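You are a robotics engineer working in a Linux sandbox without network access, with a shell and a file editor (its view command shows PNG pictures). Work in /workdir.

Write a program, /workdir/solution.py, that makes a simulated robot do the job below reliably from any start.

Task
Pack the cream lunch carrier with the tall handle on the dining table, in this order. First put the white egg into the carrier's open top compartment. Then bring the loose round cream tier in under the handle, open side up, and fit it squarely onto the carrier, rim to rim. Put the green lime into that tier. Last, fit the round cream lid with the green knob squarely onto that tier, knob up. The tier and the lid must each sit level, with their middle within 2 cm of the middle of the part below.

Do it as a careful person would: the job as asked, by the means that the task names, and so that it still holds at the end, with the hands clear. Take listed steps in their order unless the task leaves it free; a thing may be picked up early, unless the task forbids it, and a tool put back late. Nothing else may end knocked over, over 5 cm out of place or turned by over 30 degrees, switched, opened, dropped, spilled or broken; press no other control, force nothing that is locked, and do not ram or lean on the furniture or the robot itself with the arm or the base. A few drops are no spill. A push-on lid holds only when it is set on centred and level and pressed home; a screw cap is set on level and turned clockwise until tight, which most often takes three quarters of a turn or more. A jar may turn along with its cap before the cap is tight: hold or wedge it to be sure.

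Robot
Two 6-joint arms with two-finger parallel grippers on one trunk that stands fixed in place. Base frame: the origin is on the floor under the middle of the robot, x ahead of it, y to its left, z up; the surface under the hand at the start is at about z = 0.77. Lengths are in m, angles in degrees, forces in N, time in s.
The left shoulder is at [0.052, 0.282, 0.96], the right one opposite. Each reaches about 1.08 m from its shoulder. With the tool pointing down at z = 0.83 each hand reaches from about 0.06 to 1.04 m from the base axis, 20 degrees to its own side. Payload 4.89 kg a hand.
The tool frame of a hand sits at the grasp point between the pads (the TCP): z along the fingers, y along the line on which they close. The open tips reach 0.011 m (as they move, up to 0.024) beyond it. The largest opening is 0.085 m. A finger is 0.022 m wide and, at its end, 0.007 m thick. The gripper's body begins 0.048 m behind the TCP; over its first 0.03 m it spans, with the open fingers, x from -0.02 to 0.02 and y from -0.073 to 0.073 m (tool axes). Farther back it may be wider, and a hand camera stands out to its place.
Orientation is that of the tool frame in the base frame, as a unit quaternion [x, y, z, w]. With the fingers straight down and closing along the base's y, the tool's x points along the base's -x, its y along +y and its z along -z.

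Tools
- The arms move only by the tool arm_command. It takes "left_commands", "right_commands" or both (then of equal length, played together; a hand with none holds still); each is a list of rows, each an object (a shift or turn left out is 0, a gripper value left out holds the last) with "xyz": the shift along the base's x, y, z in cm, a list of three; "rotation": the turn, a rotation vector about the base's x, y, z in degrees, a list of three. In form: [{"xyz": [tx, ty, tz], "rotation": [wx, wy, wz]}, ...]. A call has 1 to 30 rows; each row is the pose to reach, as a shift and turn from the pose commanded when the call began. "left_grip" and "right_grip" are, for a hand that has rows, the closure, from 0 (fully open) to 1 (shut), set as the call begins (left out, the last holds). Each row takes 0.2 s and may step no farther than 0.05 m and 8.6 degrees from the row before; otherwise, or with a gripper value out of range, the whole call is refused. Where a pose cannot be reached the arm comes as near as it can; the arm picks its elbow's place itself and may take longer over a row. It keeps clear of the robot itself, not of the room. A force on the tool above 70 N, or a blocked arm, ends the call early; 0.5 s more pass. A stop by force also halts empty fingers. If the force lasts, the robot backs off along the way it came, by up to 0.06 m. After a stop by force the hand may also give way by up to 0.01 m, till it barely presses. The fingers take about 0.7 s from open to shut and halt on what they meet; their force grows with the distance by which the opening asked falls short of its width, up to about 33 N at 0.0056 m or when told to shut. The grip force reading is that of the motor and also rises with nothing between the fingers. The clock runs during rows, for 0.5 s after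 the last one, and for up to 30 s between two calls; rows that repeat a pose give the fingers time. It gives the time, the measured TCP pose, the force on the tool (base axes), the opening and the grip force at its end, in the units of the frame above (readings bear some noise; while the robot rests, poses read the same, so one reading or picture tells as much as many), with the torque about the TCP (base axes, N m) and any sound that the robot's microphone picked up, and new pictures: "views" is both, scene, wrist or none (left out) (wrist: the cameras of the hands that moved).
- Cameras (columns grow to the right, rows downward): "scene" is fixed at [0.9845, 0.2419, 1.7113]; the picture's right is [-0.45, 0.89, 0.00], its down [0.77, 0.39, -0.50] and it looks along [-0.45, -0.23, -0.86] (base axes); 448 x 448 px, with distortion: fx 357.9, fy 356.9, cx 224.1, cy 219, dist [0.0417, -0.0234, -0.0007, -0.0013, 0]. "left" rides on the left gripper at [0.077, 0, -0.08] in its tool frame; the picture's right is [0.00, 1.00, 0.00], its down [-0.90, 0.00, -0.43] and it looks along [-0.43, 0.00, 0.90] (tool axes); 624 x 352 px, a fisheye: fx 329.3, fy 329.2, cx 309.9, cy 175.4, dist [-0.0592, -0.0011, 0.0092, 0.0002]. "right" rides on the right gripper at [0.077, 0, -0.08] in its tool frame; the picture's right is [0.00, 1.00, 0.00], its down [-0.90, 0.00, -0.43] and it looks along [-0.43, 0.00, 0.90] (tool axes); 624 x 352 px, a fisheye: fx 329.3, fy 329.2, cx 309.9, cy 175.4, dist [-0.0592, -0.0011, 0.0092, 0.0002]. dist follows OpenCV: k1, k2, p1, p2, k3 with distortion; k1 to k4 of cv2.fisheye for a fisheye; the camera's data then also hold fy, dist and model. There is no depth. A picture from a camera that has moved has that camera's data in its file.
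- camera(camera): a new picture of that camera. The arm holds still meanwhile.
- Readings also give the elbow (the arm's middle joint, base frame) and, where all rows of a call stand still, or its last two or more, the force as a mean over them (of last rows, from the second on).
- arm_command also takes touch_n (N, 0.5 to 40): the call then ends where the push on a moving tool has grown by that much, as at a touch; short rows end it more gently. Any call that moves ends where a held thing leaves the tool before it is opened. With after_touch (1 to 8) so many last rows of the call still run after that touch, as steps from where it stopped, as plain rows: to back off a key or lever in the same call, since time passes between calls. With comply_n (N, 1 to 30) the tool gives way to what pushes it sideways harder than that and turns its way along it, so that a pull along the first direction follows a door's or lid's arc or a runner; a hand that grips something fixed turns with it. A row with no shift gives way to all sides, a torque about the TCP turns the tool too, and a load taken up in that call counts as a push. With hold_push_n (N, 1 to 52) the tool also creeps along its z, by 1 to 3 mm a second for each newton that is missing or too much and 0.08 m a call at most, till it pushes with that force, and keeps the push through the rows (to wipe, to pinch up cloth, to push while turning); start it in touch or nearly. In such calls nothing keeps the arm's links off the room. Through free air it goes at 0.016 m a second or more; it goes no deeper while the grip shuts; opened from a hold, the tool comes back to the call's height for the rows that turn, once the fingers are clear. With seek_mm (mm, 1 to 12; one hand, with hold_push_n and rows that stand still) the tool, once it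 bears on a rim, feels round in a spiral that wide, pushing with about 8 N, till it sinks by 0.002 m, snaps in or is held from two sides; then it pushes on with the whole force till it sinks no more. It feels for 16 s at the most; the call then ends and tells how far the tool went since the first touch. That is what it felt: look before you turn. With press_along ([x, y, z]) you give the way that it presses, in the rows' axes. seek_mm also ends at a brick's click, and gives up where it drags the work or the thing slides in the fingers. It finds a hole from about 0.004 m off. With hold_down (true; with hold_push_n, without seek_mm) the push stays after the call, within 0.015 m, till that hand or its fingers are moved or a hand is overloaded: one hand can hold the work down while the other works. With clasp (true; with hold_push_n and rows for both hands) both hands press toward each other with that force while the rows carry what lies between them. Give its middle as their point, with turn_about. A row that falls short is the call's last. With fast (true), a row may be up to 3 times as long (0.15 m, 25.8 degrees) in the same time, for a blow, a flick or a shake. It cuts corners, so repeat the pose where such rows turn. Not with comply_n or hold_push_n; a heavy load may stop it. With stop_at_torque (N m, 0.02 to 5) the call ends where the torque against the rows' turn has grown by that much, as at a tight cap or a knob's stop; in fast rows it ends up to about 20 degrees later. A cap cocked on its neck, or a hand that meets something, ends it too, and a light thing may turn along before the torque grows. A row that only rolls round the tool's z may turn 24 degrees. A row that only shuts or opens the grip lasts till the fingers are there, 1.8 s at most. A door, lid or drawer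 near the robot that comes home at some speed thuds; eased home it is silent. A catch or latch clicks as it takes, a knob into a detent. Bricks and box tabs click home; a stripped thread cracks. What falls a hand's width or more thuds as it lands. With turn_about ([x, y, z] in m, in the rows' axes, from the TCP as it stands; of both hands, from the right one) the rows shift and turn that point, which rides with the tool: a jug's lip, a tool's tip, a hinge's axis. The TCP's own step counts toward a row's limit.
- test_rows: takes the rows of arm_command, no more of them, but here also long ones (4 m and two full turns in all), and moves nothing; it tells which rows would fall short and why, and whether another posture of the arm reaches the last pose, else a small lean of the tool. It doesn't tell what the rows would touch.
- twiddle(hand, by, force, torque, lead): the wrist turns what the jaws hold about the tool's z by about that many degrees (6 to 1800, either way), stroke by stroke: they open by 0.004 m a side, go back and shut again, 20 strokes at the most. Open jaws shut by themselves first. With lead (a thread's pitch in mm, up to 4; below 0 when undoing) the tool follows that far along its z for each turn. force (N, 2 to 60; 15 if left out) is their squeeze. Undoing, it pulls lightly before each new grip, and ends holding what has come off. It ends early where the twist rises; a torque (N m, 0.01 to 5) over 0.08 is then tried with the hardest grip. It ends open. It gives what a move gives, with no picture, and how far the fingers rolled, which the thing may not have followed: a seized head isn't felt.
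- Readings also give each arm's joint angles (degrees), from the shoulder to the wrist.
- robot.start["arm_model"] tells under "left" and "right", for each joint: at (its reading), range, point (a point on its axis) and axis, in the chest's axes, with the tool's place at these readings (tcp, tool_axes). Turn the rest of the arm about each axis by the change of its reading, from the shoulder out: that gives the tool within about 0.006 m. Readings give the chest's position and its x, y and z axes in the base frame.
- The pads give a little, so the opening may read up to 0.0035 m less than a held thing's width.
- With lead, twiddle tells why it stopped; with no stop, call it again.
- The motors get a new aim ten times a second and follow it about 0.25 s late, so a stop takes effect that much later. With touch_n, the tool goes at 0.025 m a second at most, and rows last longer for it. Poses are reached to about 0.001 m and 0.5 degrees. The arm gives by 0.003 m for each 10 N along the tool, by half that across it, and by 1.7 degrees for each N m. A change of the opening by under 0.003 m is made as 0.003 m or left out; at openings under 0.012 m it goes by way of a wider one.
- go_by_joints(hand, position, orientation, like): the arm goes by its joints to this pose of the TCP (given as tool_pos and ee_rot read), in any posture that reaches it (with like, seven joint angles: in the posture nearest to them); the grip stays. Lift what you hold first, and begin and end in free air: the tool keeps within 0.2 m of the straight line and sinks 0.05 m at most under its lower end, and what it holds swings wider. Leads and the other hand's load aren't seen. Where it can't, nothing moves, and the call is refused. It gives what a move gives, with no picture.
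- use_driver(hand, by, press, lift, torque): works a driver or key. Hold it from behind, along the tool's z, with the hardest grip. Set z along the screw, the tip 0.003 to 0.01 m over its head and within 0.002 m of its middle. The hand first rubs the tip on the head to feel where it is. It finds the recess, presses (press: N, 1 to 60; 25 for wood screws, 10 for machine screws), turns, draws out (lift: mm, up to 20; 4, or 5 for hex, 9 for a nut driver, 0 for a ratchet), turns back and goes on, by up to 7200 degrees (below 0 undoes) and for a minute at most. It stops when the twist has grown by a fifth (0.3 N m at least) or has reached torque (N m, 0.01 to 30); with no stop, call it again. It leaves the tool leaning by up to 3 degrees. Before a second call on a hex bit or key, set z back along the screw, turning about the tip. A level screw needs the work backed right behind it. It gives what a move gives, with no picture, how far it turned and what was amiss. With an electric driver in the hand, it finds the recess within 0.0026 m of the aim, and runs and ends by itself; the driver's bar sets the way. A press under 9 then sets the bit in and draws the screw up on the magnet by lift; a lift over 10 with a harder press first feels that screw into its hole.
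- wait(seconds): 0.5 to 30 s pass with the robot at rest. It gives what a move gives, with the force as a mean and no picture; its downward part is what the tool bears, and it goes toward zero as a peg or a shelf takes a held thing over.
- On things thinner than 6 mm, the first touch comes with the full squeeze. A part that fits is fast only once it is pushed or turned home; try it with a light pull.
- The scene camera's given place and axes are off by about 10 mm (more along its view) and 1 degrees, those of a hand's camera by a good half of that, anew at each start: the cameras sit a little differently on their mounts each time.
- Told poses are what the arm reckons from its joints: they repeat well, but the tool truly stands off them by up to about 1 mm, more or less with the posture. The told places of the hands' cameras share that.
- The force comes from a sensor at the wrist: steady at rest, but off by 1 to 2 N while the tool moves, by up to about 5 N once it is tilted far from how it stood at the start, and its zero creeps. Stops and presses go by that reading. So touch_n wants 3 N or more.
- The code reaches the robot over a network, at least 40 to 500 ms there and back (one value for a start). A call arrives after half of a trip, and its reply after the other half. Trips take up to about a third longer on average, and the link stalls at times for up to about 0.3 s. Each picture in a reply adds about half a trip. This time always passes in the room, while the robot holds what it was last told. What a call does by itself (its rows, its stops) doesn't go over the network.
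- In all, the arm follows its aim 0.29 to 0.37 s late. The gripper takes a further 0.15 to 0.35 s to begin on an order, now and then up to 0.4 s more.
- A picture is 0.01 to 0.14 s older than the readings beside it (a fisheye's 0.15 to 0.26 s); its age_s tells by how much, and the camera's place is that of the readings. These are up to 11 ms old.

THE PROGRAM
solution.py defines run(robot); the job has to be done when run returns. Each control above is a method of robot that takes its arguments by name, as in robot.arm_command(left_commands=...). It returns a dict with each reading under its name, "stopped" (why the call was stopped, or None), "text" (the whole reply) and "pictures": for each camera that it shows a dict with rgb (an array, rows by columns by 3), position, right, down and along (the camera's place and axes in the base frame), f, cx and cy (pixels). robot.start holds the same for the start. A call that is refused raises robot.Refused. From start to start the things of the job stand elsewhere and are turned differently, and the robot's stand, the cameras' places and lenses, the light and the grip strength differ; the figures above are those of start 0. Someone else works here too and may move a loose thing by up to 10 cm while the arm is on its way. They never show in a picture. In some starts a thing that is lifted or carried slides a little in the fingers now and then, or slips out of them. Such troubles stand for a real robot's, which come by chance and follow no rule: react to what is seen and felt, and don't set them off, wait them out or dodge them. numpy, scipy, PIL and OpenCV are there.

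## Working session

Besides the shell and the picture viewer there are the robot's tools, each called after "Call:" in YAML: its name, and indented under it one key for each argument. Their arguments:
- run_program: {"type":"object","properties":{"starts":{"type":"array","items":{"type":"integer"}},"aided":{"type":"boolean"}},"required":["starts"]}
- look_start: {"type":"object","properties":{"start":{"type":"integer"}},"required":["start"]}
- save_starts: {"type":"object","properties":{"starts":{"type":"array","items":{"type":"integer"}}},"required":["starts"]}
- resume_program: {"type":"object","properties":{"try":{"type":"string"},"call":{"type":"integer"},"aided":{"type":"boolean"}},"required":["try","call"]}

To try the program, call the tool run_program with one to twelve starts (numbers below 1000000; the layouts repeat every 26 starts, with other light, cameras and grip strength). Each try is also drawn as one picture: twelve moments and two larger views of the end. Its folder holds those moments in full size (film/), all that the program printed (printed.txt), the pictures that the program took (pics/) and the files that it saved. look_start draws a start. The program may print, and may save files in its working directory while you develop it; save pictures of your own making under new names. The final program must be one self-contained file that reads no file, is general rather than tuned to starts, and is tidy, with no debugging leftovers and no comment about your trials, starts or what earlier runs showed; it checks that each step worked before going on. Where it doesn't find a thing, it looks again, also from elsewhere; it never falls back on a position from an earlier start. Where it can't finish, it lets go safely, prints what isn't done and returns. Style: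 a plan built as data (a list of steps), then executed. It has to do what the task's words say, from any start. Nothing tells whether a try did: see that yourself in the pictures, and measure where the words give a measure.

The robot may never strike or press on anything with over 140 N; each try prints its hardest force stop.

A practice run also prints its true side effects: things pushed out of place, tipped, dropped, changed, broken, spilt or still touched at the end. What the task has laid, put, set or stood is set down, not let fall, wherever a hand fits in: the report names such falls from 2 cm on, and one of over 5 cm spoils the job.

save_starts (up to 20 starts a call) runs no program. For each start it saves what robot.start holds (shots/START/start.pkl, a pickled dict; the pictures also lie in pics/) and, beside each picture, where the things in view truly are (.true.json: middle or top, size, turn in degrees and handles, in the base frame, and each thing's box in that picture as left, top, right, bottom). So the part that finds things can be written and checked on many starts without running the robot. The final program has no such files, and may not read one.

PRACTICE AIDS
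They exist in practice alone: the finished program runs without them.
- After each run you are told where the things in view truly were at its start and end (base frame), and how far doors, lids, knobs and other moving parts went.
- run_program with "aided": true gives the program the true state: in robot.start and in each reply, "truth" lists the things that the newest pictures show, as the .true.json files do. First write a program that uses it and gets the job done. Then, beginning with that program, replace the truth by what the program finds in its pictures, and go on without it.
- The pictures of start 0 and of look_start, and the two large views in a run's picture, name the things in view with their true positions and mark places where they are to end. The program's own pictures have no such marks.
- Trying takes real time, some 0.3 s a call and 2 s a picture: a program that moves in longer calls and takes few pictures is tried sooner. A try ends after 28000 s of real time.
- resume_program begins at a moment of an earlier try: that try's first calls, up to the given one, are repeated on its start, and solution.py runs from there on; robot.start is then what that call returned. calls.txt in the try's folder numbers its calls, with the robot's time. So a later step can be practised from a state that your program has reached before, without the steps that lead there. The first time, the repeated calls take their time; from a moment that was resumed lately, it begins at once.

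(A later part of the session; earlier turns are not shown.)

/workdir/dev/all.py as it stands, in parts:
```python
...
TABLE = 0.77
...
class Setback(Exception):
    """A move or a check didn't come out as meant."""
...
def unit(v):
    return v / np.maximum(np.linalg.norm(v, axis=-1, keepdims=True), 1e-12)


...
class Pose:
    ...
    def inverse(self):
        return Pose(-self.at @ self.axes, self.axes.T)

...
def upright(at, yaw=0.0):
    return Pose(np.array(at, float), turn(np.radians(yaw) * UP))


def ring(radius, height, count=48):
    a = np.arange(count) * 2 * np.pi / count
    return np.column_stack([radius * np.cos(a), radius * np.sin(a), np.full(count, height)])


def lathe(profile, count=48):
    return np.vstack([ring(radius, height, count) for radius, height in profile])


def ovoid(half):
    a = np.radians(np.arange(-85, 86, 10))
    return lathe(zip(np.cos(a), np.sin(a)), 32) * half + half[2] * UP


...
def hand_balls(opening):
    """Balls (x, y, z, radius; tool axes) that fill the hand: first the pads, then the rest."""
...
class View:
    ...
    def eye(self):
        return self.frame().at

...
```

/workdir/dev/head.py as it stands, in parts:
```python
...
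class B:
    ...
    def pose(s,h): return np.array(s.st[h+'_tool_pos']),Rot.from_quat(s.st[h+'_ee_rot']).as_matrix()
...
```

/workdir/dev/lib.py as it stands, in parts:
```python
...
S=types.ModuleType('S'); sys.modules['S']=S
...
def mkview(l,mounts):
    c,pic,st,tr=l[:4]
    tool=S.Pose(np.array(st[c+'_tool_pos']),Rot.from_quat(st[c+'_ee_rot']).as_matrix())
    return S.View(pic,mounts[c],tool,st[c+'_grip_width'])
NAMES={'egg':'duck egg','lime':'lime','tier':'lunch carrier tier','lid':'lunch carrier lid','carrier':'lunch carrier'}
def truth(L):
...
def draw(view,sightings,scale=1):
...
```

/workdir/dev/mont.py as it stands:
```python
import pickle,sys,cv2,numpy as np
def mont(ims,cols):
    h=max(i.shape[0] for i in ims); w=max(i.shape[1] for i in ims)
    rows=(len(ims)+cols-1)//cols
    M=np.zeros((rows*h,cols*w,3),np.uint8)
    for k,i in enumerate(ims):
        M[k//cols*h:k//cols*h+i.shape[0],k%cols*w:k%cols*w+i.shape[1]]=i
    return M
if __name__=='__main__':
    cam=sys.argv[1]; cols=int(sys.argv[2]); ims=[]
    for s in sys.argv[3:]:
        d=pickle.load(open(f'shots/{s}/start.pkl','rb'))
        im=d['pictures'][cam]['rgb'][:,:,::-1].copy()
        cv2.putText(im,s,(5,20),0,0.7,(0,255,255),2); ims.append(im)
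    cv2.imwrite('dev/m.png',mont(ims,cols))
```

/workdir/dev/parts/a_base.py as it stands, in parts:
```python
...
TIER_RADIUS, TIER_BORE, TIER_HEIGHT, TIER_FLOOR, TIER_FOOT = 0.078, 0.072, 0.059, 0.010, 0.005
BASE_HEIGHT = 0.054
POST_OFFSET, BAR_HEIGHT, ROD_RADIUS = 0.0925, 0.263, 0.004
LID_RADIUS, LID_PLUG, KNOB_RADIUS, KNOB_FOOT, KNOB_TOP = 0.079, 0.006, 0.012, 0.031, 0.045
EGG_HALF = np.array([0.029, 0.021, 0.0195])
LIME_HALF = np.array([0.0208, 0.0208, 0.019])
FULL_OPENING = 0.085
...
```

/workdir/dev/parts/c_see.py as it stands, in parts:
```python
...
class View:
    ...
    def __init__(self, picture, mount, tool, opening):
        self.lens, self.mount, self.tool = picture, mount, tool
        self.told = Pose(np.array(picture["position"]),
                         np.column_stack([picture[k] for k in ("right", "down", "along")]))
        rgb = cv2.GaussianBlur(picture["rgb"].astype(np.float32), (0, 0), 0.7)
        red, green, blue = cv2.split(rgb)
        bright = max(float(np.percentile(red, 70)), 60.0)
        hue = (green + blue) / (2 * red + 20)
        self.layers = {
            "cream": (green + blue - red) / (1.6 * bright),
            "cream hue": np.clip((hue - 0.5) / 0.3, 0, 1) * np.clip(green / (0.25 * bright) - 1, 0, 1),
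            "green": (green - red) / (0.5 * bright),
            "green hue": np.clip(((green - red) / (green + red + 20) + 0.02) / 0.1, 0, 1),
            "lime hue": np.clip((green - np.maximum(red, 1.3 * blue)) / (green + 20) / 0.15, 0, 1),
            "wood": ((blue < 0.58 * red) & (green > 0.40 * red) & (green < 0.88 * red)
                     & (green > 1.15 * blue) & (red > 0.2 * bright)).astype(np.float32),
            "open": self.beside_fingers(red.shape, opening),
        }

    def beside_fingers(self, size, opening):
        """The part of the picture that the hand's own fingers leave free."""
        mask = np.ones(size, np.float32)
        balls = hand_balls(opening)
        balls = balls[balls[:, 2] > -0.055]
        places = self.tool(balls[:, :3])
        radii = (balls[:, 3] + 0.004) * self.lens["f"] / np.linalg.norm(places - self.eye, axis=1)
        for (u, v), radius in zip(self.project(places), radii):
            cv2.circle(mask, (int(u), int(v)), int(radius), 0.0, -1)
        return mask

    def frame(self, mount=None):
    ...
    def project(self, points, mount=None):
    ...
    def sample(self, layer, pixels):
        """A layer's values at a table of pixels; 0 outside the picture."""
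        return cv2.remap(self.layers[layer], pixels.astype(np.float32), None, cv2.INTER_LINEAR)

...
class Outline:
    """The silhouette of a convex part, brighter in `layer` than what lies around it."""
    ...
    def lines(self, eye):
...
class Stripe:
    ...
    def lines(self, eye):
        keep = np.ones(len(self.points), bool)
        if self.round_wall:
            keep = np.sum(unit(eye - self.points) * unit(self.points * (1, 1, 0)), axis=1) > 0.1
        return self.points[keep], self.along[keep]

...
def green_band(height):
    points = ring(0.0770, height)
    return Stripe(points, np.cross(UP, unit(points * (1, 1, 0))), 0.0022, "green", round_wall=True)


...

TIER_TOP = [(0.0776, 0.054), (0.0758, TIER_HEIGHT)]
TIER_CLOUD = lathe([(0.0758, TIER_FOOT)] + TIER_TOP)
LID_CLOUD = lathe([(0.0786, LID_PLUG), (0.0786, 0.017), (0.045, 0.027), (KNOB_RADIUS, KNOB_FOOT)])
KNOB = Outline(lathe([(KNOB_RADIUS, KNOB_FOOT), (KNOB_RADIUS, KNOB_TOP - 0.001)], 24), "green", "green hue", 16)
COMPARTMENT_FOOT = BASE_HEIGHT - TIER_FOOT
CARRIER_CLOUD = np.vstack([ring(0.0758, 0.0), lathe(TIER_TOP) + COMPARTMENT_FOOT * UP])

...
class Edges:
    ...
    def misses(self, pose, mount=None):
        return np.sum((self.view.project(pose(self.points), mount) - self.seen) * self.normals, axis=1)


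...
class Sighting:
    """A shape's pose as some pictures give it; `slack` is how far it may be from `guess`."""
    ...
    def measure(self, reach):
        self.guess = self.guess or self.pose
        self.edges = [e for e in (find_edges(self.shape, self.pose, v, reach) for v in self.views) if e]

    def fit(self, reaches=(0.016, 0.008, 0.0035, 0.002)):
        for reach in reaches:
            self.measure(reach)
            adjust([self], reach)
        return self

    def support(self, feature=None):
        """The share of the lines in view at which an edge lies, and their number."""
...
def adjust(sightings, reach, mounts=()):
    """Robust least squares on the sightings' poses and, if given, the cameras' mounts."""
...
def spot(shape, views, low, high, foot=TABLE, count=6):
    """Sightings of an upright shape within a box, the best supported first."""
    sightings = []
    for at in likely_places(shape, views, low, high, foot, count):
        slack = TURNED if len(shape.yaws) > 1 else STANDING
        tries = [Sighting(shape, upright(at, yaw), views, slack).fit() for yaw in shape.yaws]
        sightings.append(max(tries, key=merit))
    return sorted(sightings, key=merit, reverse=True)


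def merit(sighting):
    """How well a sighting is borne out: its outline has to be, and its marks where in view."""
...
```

View /workdir/dev/m.png

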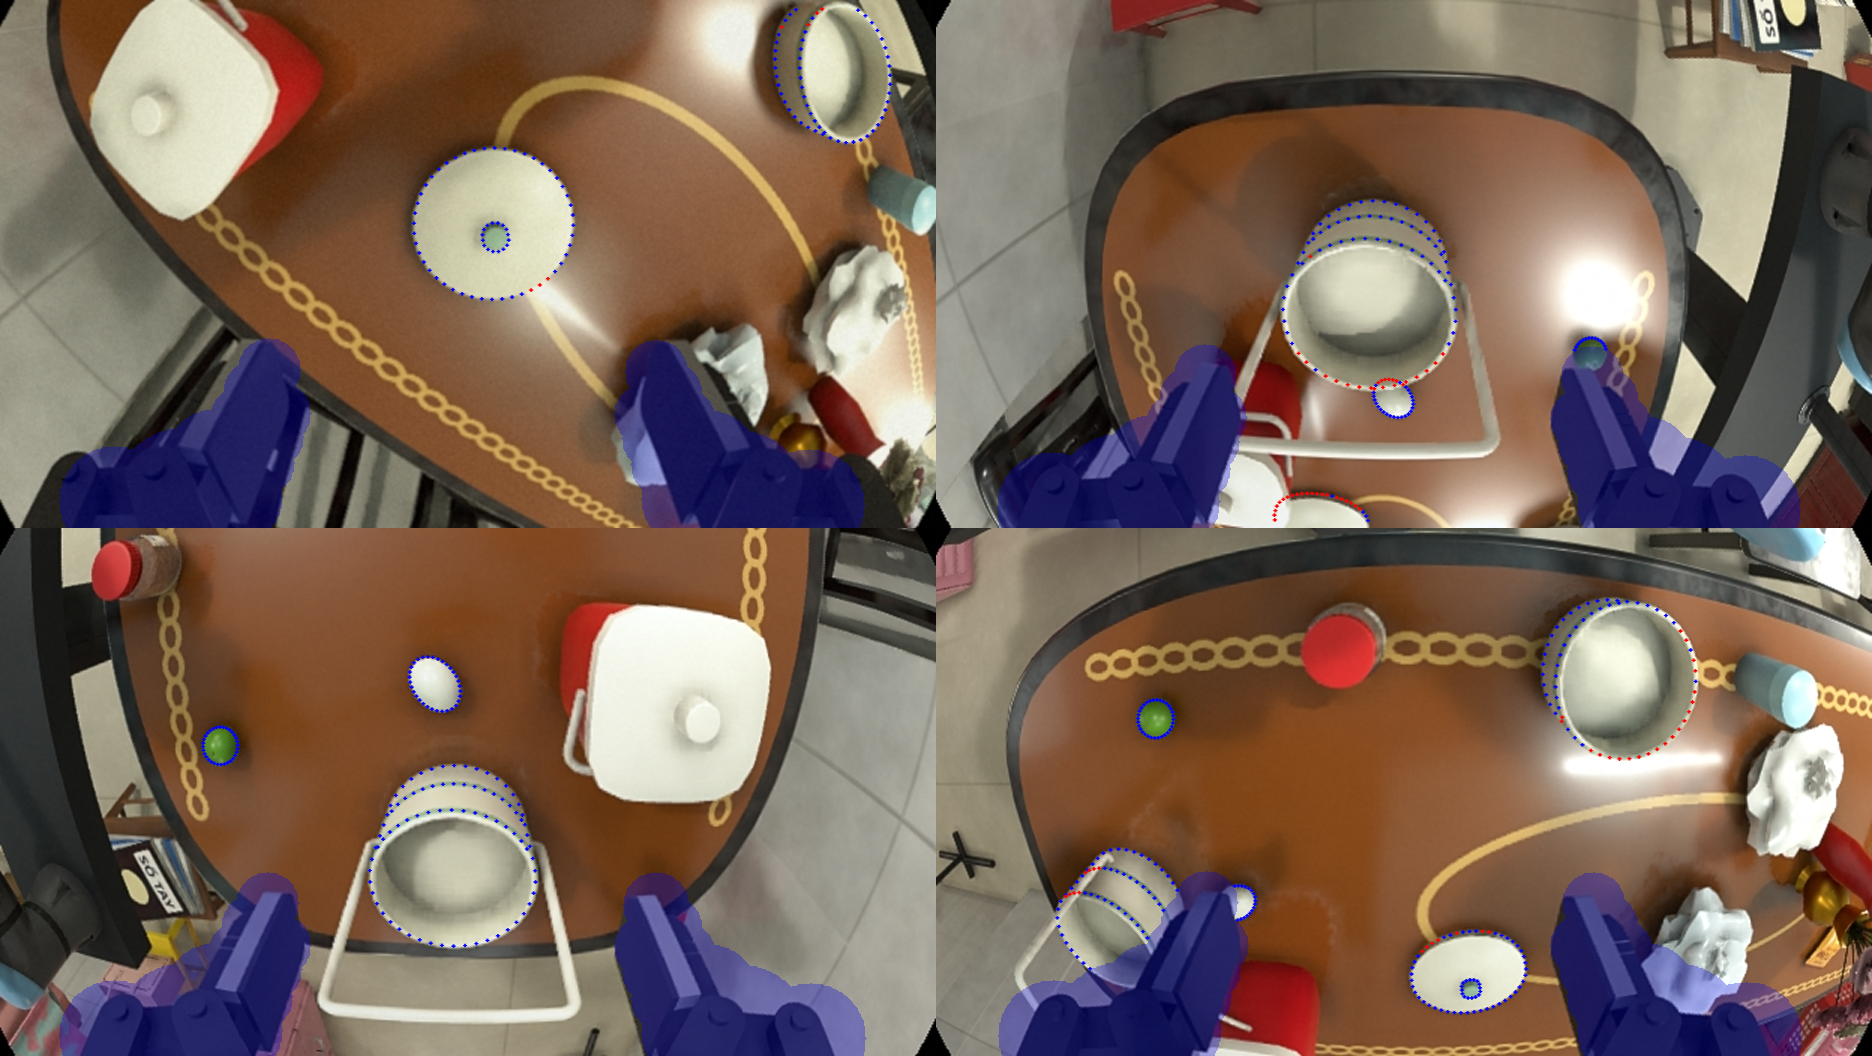

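```bash
cd /workdir/dev; cat > fitdims.py <<'E'
from lib import *
from scipy.optimize import least_squares
runs=[]
files=sorted(glob.glob('/workdir/runs/005*/log.pkl'))+['/workdir/runs/003_start0/log.pkl']
for f in files:
    L=pickle.load(open(f,'rb')); T=truth(L); mounts={c:np.zeros(6) for c in('left','right')}
    if '003' in f:
        L4=pickle.load(open('/workdir/runs/004_start0/log.pkl','rb'))
        LL=[l for l in L if l[0]!='scene'][:9]+[L4[i] for i in (1,11,12)]
    else: LL=[l for l in L[3:] if l[0]!='scene']
    V=[mkview(l,mounts) for l in LL]
    ss=[S.Sighting(sh,S.upright(T[NAMES[sh.name]]['centre'][:2]+[0.77],T['duck egg']['yaw'] if sh.name=='egg' else T['lunch carrier']['yaw']),V,np.array([4e-4,4e-4,1e-5,1e-5,1e-5,1e-5])) for sh in (S.CARRIER,S.TIER,S.LID,S.EGG,S.LIME,)]
    for r in (0.016,0.012,0.008,0.005,0.0035,0.0035,0.003):
        for s in ss: s.measure(r)
        S.adjust(ss,r,list(mounts.values()))
    h=S.Sighting(S.HANDLE,ss[0].pose,V,S.TURNED); h.measure(0.0035)
    runs.append((mounts,V,ss+[h],f))
    print(f[-22:],np.round(mounts['left']*1000,1),np.round(mounts['right']*1000,1),[round(S.merit(s),2) for s in ss+[h]])
P0=dict(rw=.0771,rtop=.0771,zb=.005,rbead=.0785,zbead=.054,ztop=.059,rband=.077,zband=.054,lr=.0786,lz0=.006,lz1=.017,lz2=.027,kr=.0112,kz0=.031,kz1=.044,ea=.029,eb=.021,ec=.0195,la=.0208,lc=.019,post=.0925,bar=.263)
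keys=list(P0)
def shapes(p):
    top=[(p['rbead'],p['zbead']),(p['rtop'],p['ztop'])]
    return {'tier':[S.lathe([(p['rw'],p['zb'])]+top),S.ring(p['rband'],p['zband'])],
     'carrier':[np.vstack([S.ring(p['rw'],0),S.lathe(top)+.049*S.UP]),S.ring(p['rband'],p['zband']-.005),S.ring(p['rband'],p['zband']+.049)],
     'lid':[S.lathe([(p['lr'],p['lz0']),(p['lr'],p['lz1']),(.045,p['lz2']),(.012,.031)]),S.lathe([(p['kr'],p['kz0']),(p['kr'],p['kz1'])],24)],
     'egg':[S.ovoid(np.array([p['ea'],p['eb'],p['ec']]))],'lime':[S.ovoid(np.array([p['la'],p['la'],p['lc']]))]}
def resid(p,run,dm):
    mounts,V,ss,f=run; sh=shapes(p); out=[]
    for s in ss:
        for e in s.edges:
            m=e.view.mount+(dm[:6] if e.view.mount is mounts['left'] else dm[6:])
            ok=(e.weights>.5)&(abs(e.misses(s.pose))<3)
            if s.shape.name=='handle':
                q=e.points.copy(); post=abs(q[:,0])>.09; q[post,0]=np.sign(q[post,0])*p['post']; q[~post,2]=p['bar']
                out.append(np.sum((e.view.project(s.pose(q),m)-e.seen)*e.normals,1)[ok]); continue
            for k,c in enumerate(sh[s.shape.name]):
                i=ok&(e.features==k)
                if not i.any(): continue
                if isinstance(s.shape.features[k],S.Outline):
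                    q=S.Outline(c,'','',200).lines(s.pose.inverse()(e.view.eye))[0]
                else: q=S.ring(np.hypot(*c[0,:2]),c[0,2],400)
                px=e.view.project(s.pose(q),m); d=px[None]-e.seen[i][:,None]
                j=np.argmin((d**2).sum(2),1); t=S.unit(np.roll(px,-1,0)-np.roll(px,1,0))[j]; n=t@np.array([[0,1],[-1,0]]); n*=np.sign((n*e.normals[i]).sum(1))[:,None]
                out.append((d[np.arange(len(j)),j]*n).sum(1))
    return np.concatenate(out)
x=np.array([P0[k] for k in keys]); x0=x.copy(); DM=np.zeros((len(runs),12))
for it in range(3):
    n=len(x); N=np.zeros((n+DM.size,)*2); g=np.zeros(n+DM.size); rs=[]
    for ri,run in enumerate(runs):
        r=resid(dict(zip(keys,x)),run,DM[ri]); J=[]
        for k in range(n): d=np.zeros(n); d[k]=2e-4; J.append((resid(dict(zip(keys,x+d)),run,DM[ri])-r)/2e-4)
        for k in range(12): d=np.zeros(12); d[k]=1e-4; J.append((resid(dict(zip(keys,x)),run,DM[ri]+d)-r)/1e-4)
        J=np.array(J); w=1/(.36+r**2); c=list(range(n))+list(range(n+12*ri,n+12*ri+12))
        N[np.ix_(c,c)]+=(J*w)@J.T; g[c]-=J@(w*r); rs.append(r)
    N[np.arange(n),np.arange(n)]+=1e6; g[:n]-=1e6*(x-x0); N+=np.eye(len(N))*1e4
    d=np.linalg.solve(N,g); x+=d[:n]; DM+=d[n:].reshape(-1,12); print('mad',np.median(abs(np.concatenate(rs))))
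print({k:round(float(v),4) for k,v in zip(keys,x)})
for run,dm in zip(runs,DM): print(np.round((np.r_[run[0]['left'],run[0]['right']]+dm)*1000,1))
E
python3 fitdims.py
```

```text
s/005_start104/log.pkl [-3.4 -4.4  5.7 -1.1  0.6  0.1] [ 1.4  8.7 -0.9  0.8  5.1  2.2] [np.float64(0.79), np.float64(0.65), np.float64(0.8), np.float64(0.96), np.float64(0.91), np.float64(0.47)]
s/005_start105/log.pkl [ 0.7 -3.9 -1.3  1.   5.1 -5. ] [  8.4   5.1   0.7  10.4 -16.    1.4] [np.float64(0.67), np.float64(0.58), np.float64(0.85), np.float64(0.93), np.float64(0.94), np.float64(0.49)]
s/005_start106/log.pkl [ 0.2  3.2  7.3 -1.8 -1.7 -3.9] [ 3.4  0.  -6.6  1.8 -6.5 -5.3] [np.float64(0.82), np.float64(0.68), np.float64(0.81), np.float64(0.95), np.float64(0.99), np.float64(0.37)]
s/005_start107/log.pkl [ 2.5 -6.2 -5.5 -9.2 -9.1 10. ] [  0.1   7.  -12.7   4.7   6.6   6. ] [np.float64(0.73), np.float64(0.6), np.float64(0.82), np.float64(0.98), np.float64(0.99), np.float64(0.4)]
s/005_start108/log.pkl [  1.6  -0.8   0.6 -12.6   5.1  -3. ] [ 0.9 -2.  -8.1  1.8  0.3 -5.4] [np.float64(0.62), np.float64(0.62), np.float64(0.84), np.float64(0.96), np.float64(0.98), np.float64(0.46)]
s/005_start109/log.pkl [ -3.4  -3.1  -2.6  -4.8  -1.8 -13. ] [ 1.7 -0.4  4.5  6.4 -0.5 -2.3] [np.float64(0.69), np.float64(0.55), np.float64(0.82), np.float64(0.98), np.float64(0.91), np.float64(0.33)]
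uns/003_start0/log.pkl [ 4.7  1.7  5.2 -8.  -5.  -6.5] [  1.7   4.5  -6.4 -10.9  -2.7   3.9] [np.float64(0.56), np.float64(0.41), np.float64(0.65), np.float64(0.5), np.float64(0.89), np.float64(0.13)]
mad 0.36017889947883264
mad 0.2745584041993538
mad 0.2505667343744842
{'rw': 0.0774, 'rtop': 0.077, 'zb': 0.0051, 'rbead': 0.0786, 'zbead': 0.0563, 'ztop': 0.0608, 'rband': 0.0778, 'zband': 0.054, 'lr': 0.0783, 'lz0': 0.0056, 'lz1': 0.0178, 'lz2': 0.0292, 'kr': 0.0111, 'kz0': 0.0313, 'kz1': 0.0442, 'ea': 0.0287, 'eb': 0.0216, 'ec': 0.0191, 'la': 0.0211, 'lc': 0.0182, 'post': 0.0903, 'bar': 0.2617}
[-3.8 -3.8  5.7 -0.4  1.5  1.7  1.6  5.9 -0.6 -3.9  4.7  2.3]
[  0.8  -3.7  -0.9   1.1   5.   -4.4   8.3   4.6   0.7  10.1 -15.9   0.8]
[ 0.   4.6  7.6  0.1 -1.4 -2.7  2.9 -2.  -6.7 -1.2 -5.8 -5.1]
[  3.3  -5.1  -5.2  -7.6 -10.2  11.6  -0.4   5.9 -12.7   3.4   7.3   6.2]
[  1.4  -0.6   1.1 -12.3   5.4  -3.    1.3  -3.   -7.9   0.6  -0.4  -5.4]
[ -3.9  -2.8  -2.5  -4.6  -0.6 -11.4   2.1  -1.7   4.2   4.7  -1.6  -2.1]
[  3.6   1.9   3.7  -8.1  -1.1  -5.9   0.9   4.   -7.2 -11.3  -1.7   3.2]
```

```bash
cd /workdir/dev; python3 - <<'E'
p='parts/c_see.py'; s=open(p).read()
s=s.replace("ring(0.0770, height)","ring(0.0778, height)")
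s=s.replace("TIER_TOP = [(0.0776, 0.054), (0.0758, TIER_HEIGHT)]","TIER_WALL, TIER_TOP = 0.0774, [(0.0785, 0.056), (0.0770, 0.0603)]")
s=s.replace("lathe([(0.0758, TIER_FOOT)]","lathe([(TIER_WALL, TIER_FOOT)]").replace("ring(0.0758, 0.0)","ring(TIER_WALL, 0.0)")
s=s.replace("(0.0786, LID_PLUG), (0.0786, 0.017), (0.045, 0.027)","(0.0783, LID_PLUG), (0.0783, 0.0177), (0.045, 0.028)")
s=s.replace("""    def fit(self, reaches=(0.016, 0.008, 0.0035, 0.002)):
        for reach in reaches:""","""    def fit(self, widest=0.016):
        for reach in (r for r in (0.03, 0.016, 0.008, 0.005, 0.0035, 0.002) if r <= widest):""")
s=s.replace("views, slack).fit() for yaw","views, slack).fit(0.4 * shape.radius) for yaw")
s=s.replace("""            "open": self.beside_fingers(red.shape, opening),
        }

    def beside_fingers(self, size, opening):
        \"\"\"The part of the picture that the hand's own fingers leave free.\"\"\"
        mask = np.ones(size, np.float32)
        balls = hand_balls(opening)
        balls = balls[balls[:, 2] > -0.055]
""","""        }
        self.mask_fingers()

    def mask_fingers(self):
        \"\"\"Mark the part of the picture that the hand's own fingers leave open.\"\"\"
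        mask = self.layers["open"] = np.ones(self.lens["rgb"].shape[:2], np.float32)
        balls = hand_balls(self.opening)
        balls = balls[balls[:, 2] > -0.065]
""").replace("""            cv2.circle(mask, (int(u), int(v)), int(radius), 0.0, -1)
        return mask
""","""            cv2.circle(mask, (int(u), int(v)), int(radius), 0.0, -1)
""").replace("self.lens, self.mount, self.tool = picture, mount, tool","self.lens, self.mount, self.tool, self.opening = picture, mount, tool, opening").replace("(balls[:, 3] + 0.004)","(balls[:, 3] + 0.002)")
open(p,'w').write(s)
p='parts/a_base.py'; s=open(p).read()
s=s.replace("0.079, 0.006, 0.012, 0.031, 0.045","0.079, 0.006, 0.0112, 0.031, 0.045").replace("[0.029, 0.021, 0.0195]","[0.0288, 0.0214, 0.0193]").replace("[0.0208, 0.0208, 0.019]","[0.0211, 0.0211, 0.0186]").replace("0.0925, 0.263, 0.004","0.0915, 0.2625, 0.0045")
open(p,'w').write(s)
E
cat >> lib.py <<'E'
def calibrated(f,sel=None):
    L=pickle.load(open(f,'rb')); T=truth(L); mounts={c:np.zeros(6) for c in('left','right')}
    V=[mkview(l,mounts) for l in (L[3:] if sel is None else [L[i] for i in sel]) if l[0]!='scene']
    ss=[S.Sighting(sh,S.upright(T[NAMES[sh.name]]['centre'][:2]+[0.77],T['duck egg']['yaw'] if sh.name=='egg' else T['lunch carrier']['yaw']),V,S.STANDING) for sh in (S.CARRIER,S.TIER,S.LID,S.EGG,S.LIME,)]
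    for r in (0.016,0.012,0.008,0.005,0.0035,0.002):
        for s in ss: s.measure(r)
        S.adjust(ss,r,list(mounts.values()))
    for v in V: v.mask_fingers()
    return L,T,mounts,V,ss
E
cat > t2.py <<'E'
from lib import *
import matplotlib; matplotlib.use('Agg'); import matplotlib.pyplot as plt
fig,ax=plt.subplots(2,3,figsize=(18,9)); ax=ax.ravel()
for n,f in enumerate(sorted(glob.glob('/workdir/runs/005*/log.pkl'))[0:6:2]):
    L,T,mounts,V,ss=calibrated(f)
    xs=np.arange(0.2,1.1,0.008); ys=np.arange(-0.6,0.75,0.008); zs=0.77+np.arange(0,0.24,0.008)
    G=np.stack(np.meshgrid(zs,xs,ys,indexing='ij'),-1); P=G.reshape(-1,len(ys),3)
    t0=time.time(); free=0
    for v in V:
        px=v.project(P); free=free+(v.sample('wood',px)>0.9)
    occ=(free==0).reshape(G.shape[:3]); print(time.time()-t0)
    h1=np.cumprod(occ,0).sum(0)*0.008; h2=(occ*(zs-0.77+0.008)[:,None,None]).max(0)
    for a,h in ((ax[n],h1),(ax[n+3],h2)):
        a.imshow(h,extent=(ys[0],ys[-1],xs[-1],xs[0]),cmap='nipy_spectral',vmin=0,vmax=0.25)
        for k,t in T.items():
            if 'lid' in k and 'lunch' not in k: a.add_patch(plt.Rectangle((t['centre'][1]-t['size'][1]/2,t['centre'][0]-t['size'][0]/2),t['size'][1],t['size'][0],fill=False,color='w'))
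plt.tight_layout(); plt.savefig('m.png',dpi=100)
E
python3 t2.py
```

```text
Traceback (most recent call last):
  File "/workdir/dev/t2.py", line 2, in <module>
    import matplotlib; matplotlib.use('Agg'); import matplotlib.pyplot as plt
    ^^^^^^^^^^^^^^^^^
ModuleNotFoundError: No module named 'matplotlib'
```

View /workdir/dev/m.png

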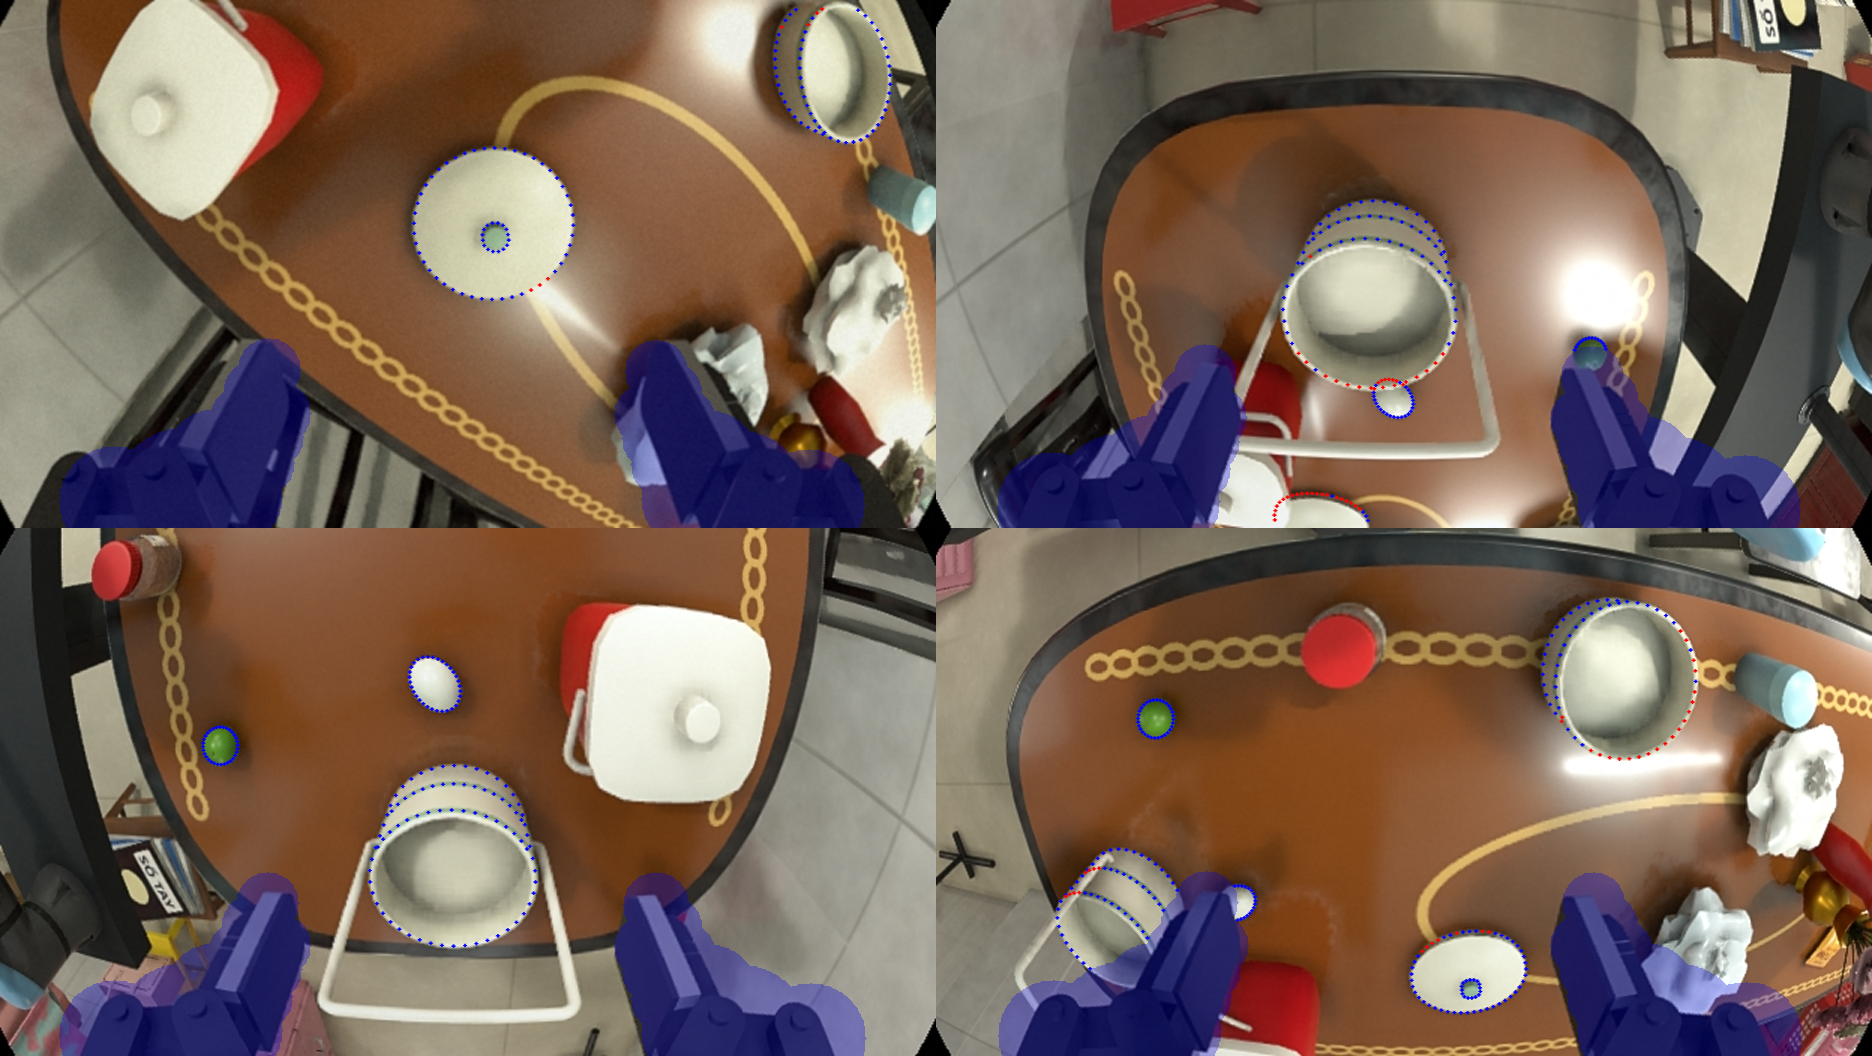

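```bash
cd /workdir/dev; cat >> lib.py <<'E'
def hmap(h,x0,y0,cell,T=None,s=3):
    im=cv2.applyColorMap(np.clip(h/0.25*255,0,255).astype(np.uint8),cv2.COLORMAP_TURBO); im[h<=0]=0
    im=cv2.resize(im,None,fx=s,fy=s,interpolation=cv2.INTER_NEAREST)
    for k,t in (T or {}).items():
        if 'lid' in k and 'lunch' not in k:
            c=np.array(t['centre'][:2]); d=np.array(t['size'][:2])/2
            a,b=[tuple((((q-(x0,y0))/cell+.5)*s)[::-1].astype(int).tolist()) for q in (c-d,c+d)]
            cv2.rectangle(im,a,b,(255,255,255),1)
    return im
E
cat > t2.py <<'E'
from lib import *
A=[];Bq=[]
for n,f in enumerate(sorted(glob.glob('/workdir/runs/005*/log.pkl'))[0:6:2]):
    L,T,mounts,V,ss=calibrated(f)
    xs=np.arange(0.2,1.1,0.008); ys=np.arange(-0.6,0.75,0.008); zs=0.77+np.arange(0,0.24,0.008)
    G=np.stack(np.meshgrid(zs,xs,ys,indexing='ij'),-1); P=G.reshape(-1,len(ys),3)
    t0=time.time(); free=0
    for v in V:
        px=v.project(P); free=free+(v.sample('wood',px)>0.9)
    occ=(free==0).reshape(G.shape[:3]); print(time.time()-t0)
    h1=np.cumprod(occ,0).sum(0)*0.008; h2=(occ*(zs-0.77+0.008)[:,None,None]).max(0)
    A.append(hmap(h1,xs[0],ys[0],.008,T)); Bq.append(hmap(h2,xs[0],ys[0],.008,T))
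cv2.imwrite('m.png',mont(A+Bq,3))
E
python3 t2.py
```

```text
0.22292470932006836
0.2174370288848877
0.2185533046722412
```

View /workdir/dev/m.png

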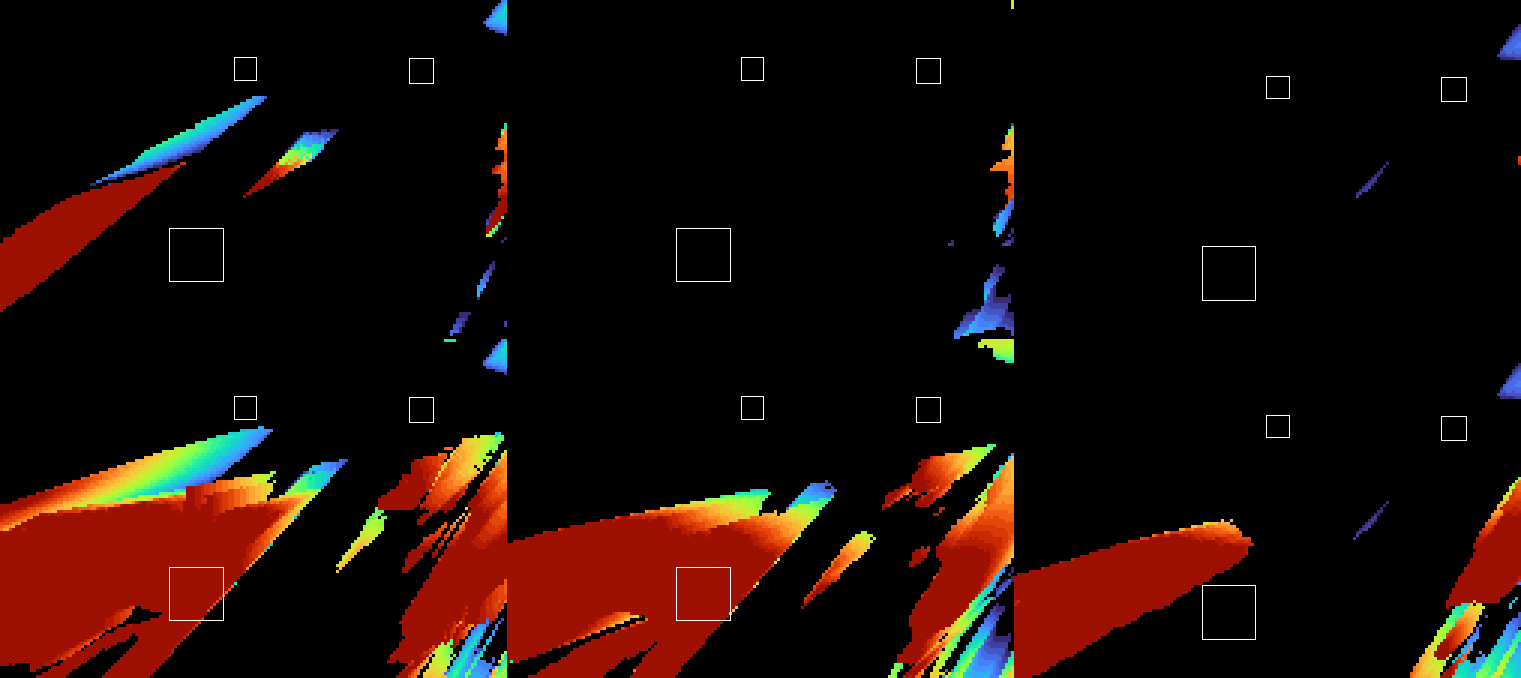

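```bash
cd /workdir/dev; sed -i "s/indexing='ij'),-1);/indexing='ij'),-1)[...,[1,2,0]];/" t2.py; python3 t2.py
```

```text
0.2561039924621582
0.2330799102783203
0.23768973350524902
```

View /workdir/dev/m.png

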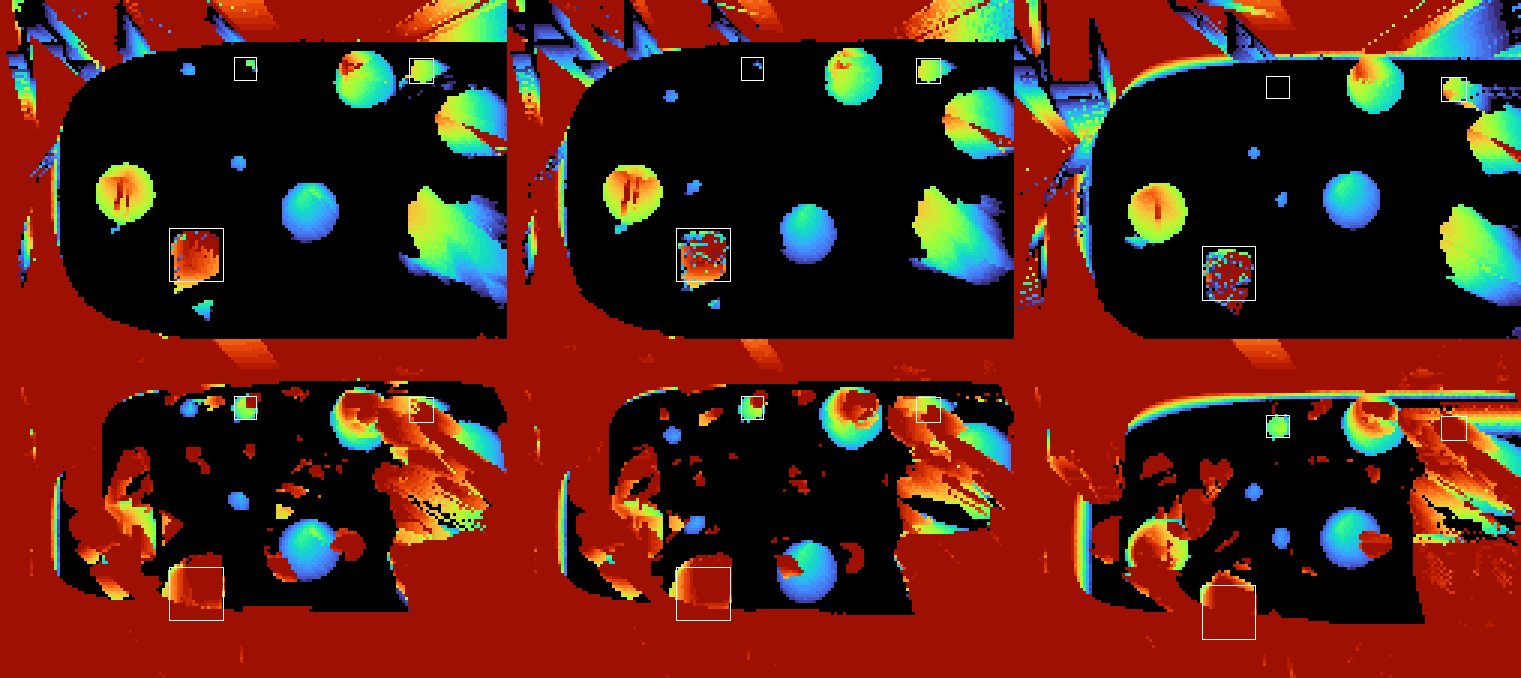

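```bash
cd /workdir/dev; python3 - <<'E'
p='parts/c_see.py'; s=open(p).read()
s=s.replace("""            "wood": ((blue < 0.58 * red) & (green > 0.40 * red) & (green < 0.88 * red)
                     & (green > 1.15 * blue) & (red > 0.2 * bright)).astype(np.float32),
""","""            "wood": cv2.erode(wood.astype(np.float32), np.ones((3, 3))),
""").replace("""        self.layers = {
""","""        wood = ((blue < 0.56 * red) & (green > 0.40 * red) & (green < 0.88 * red)
                & (green > 1.2 * blue) & (red > 0.2 * bright))
        self.layers = {
""")
open(p,'w').write(s)
E
cat > parts/d_world.py <<'E'
# ------------------------------------------------------------------ what stands on the table

CELL = 0.008
GRID_X, GRID_Y = np.arange(0.2, 1.15, CELL), np.arange(-0.65, 0.75, CELL)
TALLEST = 0.23


def cells_of(points):
    """The map's indices under these points."""
    return tuple(np.clip(np.rint((points[..., k] - grid[0]) / CELL).astype(int), 0, len(grid) - 1)
                 for k, grid in enumerate((GRID_X, GRID_Y)))


def carve(views):
    """The table's area and the heights of what is on it: space is empty where wood shows through."""
    levels = np.arange(0, TALLEST, CELL)
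    space = np.stack(np.broadcast_arrays(GRID_X[:, None], GRID_Y, TABLE + levels[:, None, None]), axis=-1)
    pixels = [v.project(space).reshape(-1, len(GRID_Y), 2) for v in views]
    solid = ~np.any([v.sample("wood", p) > 0.9 for v, p in zip(views, pixels)], axis=0).reshape(space.shape[:3])
    patches, count = ndimage.label(ndimage.binary_opening(~solid[0], iterations=2))
    if not count:
        raise Setback("the table isn't seen")
    bare = patches == 1 + np.argmax(np.bincount(patches.ravel())[1:])
    border = cv2.convexHull(np.argwhere(bare)[:, ::-1].astype(np.int32))
    area = ndimage.binary_erosion(cv2.fillConvexPoly(np.zeros(bare.shape, np.uint8), border, 1), iterations=2)

    # Overhangs and things with see-through sides count where they hide bare table from several sides.
    witnesses = 0
    for view, p in zip(views, pixels):
        rays = space - view.eye
        behind = view.eye + rays * ((TABLE - view.eye[2]) / np.minimum(rays[..., 2:], -1e-3))
        witnesses = witnesses + bare[cells_of(behind)] * (view.sample("open", p) > 0.9).reshape(solid.shape)
    tops = (levels + CELL)[:, None, None]
    standing = np.cumprod(solid, axis=0).sum(axis=0) * CELL * area
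    beside = ndimage.grey_dilation(ndimage.grey_opening(standing, 2), 7)
    counted = solid & ((tops <= beside) | (witnesses >= 3))
    heights = np.maximum(standing, (counted * tops).max(axis=0)) * area
    return area, ndimage.grey_closing(heights, 3)


E
cat > t2.py <<'E'
from lib import *
A=[]
for n,f in enumerate(sorted(glob.glob('/workdir/runs/005*/log.pkl'))):
    L,T,mounts,V,ss=calibrated(f)
    area,h=S.carve(V); im=hmap(h,S.GRID_X[0],S.GRID_Y[0],S.CELL,T); im[cv2.resize(area.astype(np.uint8),None,fx=3,fy=3,interpolation=0)==0]=80; A.append(im)
cv2.imwrite('m.png',mont(A,3))
E
python3 t2.py
cat > t3.py <<'E'
from lib import *
L=pickle.load(open('/workdir/runs/004_start0/log.pkl','rb'))
mounts={'left':np.array([3.6,1.9,3.7,-8.1,-1.1,-5.9])/1000,'right':np.array([0.9,4,-7.2,-11.3,-1.7,3.2])/1000}
ims=[]
for i in (12,13,14,18,20,22):
    v=mkview(L[i],mounts)
    t=[t for t in L[i][3] if t['name']=='lunch carrier tier' and 'centre' in t and t['yaw'] not in(180,-180)][0]
    tp=np.array(t['centre'])-[0,0,0.0295]
    for d in ([0.006,0,0.005],[-.008,0.002,-.006]):
        s=S.Sighting(S.TIER,S.upright(tp+d),[v],S.ANYHOW).fit(0.016)
        print(i,np.round((s.pose.at-tp)*1000,1),np.round(np.degrees(s.pose.axes[:2,2]),1),[np.round(s.support(k),2) for k in (0,1)])
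    ims.append(draw(v,[s]))
cv2.imwrite('m1.png',mont(ims,3))
E
python3 t3.py
```

```text
12 [0.8 0.2 1.3] [-0.1  0.1] [array([ 0.94, 33.  ]), array([0.77, 9.  ])]
12 [0.8 0.2 1.3] [-0.1  0.1] [array([ 0.94, 33.  ]), array([0.77, 9.  ])]
13 [0.6 0.1 1.5] [-0.1  0.2] [array([ 0.93, 27.  ]), array([0.73, 9.  ])]
13 [0.6 0.1 1.5] [-0.1  0.2] [array([ 0.93, 27.  ]), array([0.73, 9.  ])]
14 [ 0.9 -0.3  4.5] [-0.4 -0.2] [array([ 0.67, 25.  ]), array([0.7, 8. ])]
14 [ 1.2 -0.4  1.4] [-0.2  0.6] [array([ 0.76, 27.  ]), array([0.64, 9.  ])]
18 [0.4 0.3 5.9] [-0.1 -1. ] [array([ 0.64, 23.  ]), array([0.6, 8. ])]
18 [0.9 0.4 0.8] [-0.1  0.3] [array([ 0.84, 26.  ]), array([0.82, 9.  ])]
20 [ 1.2 -0.1  0.3] [-0.3  0.4] [array([ 0.84, 26.  ]), array([0.8, 8. ])]
20 [-17.3  -3.9  10.8] [0.3 7.2] [array([ 0.68, 17.  ]), array([0.22, 7.  ])]
22 [ 0.2 -4.3  3.8] [0.4 1.9] [array([ 0.62, 26.  ]), array([0.63, 8.  ])]
22 [-22.9  -1.2  16.4] [12.5 -0.1] [array([ 0.53, 17.  ]), array([0.22, 8.  ])]
```

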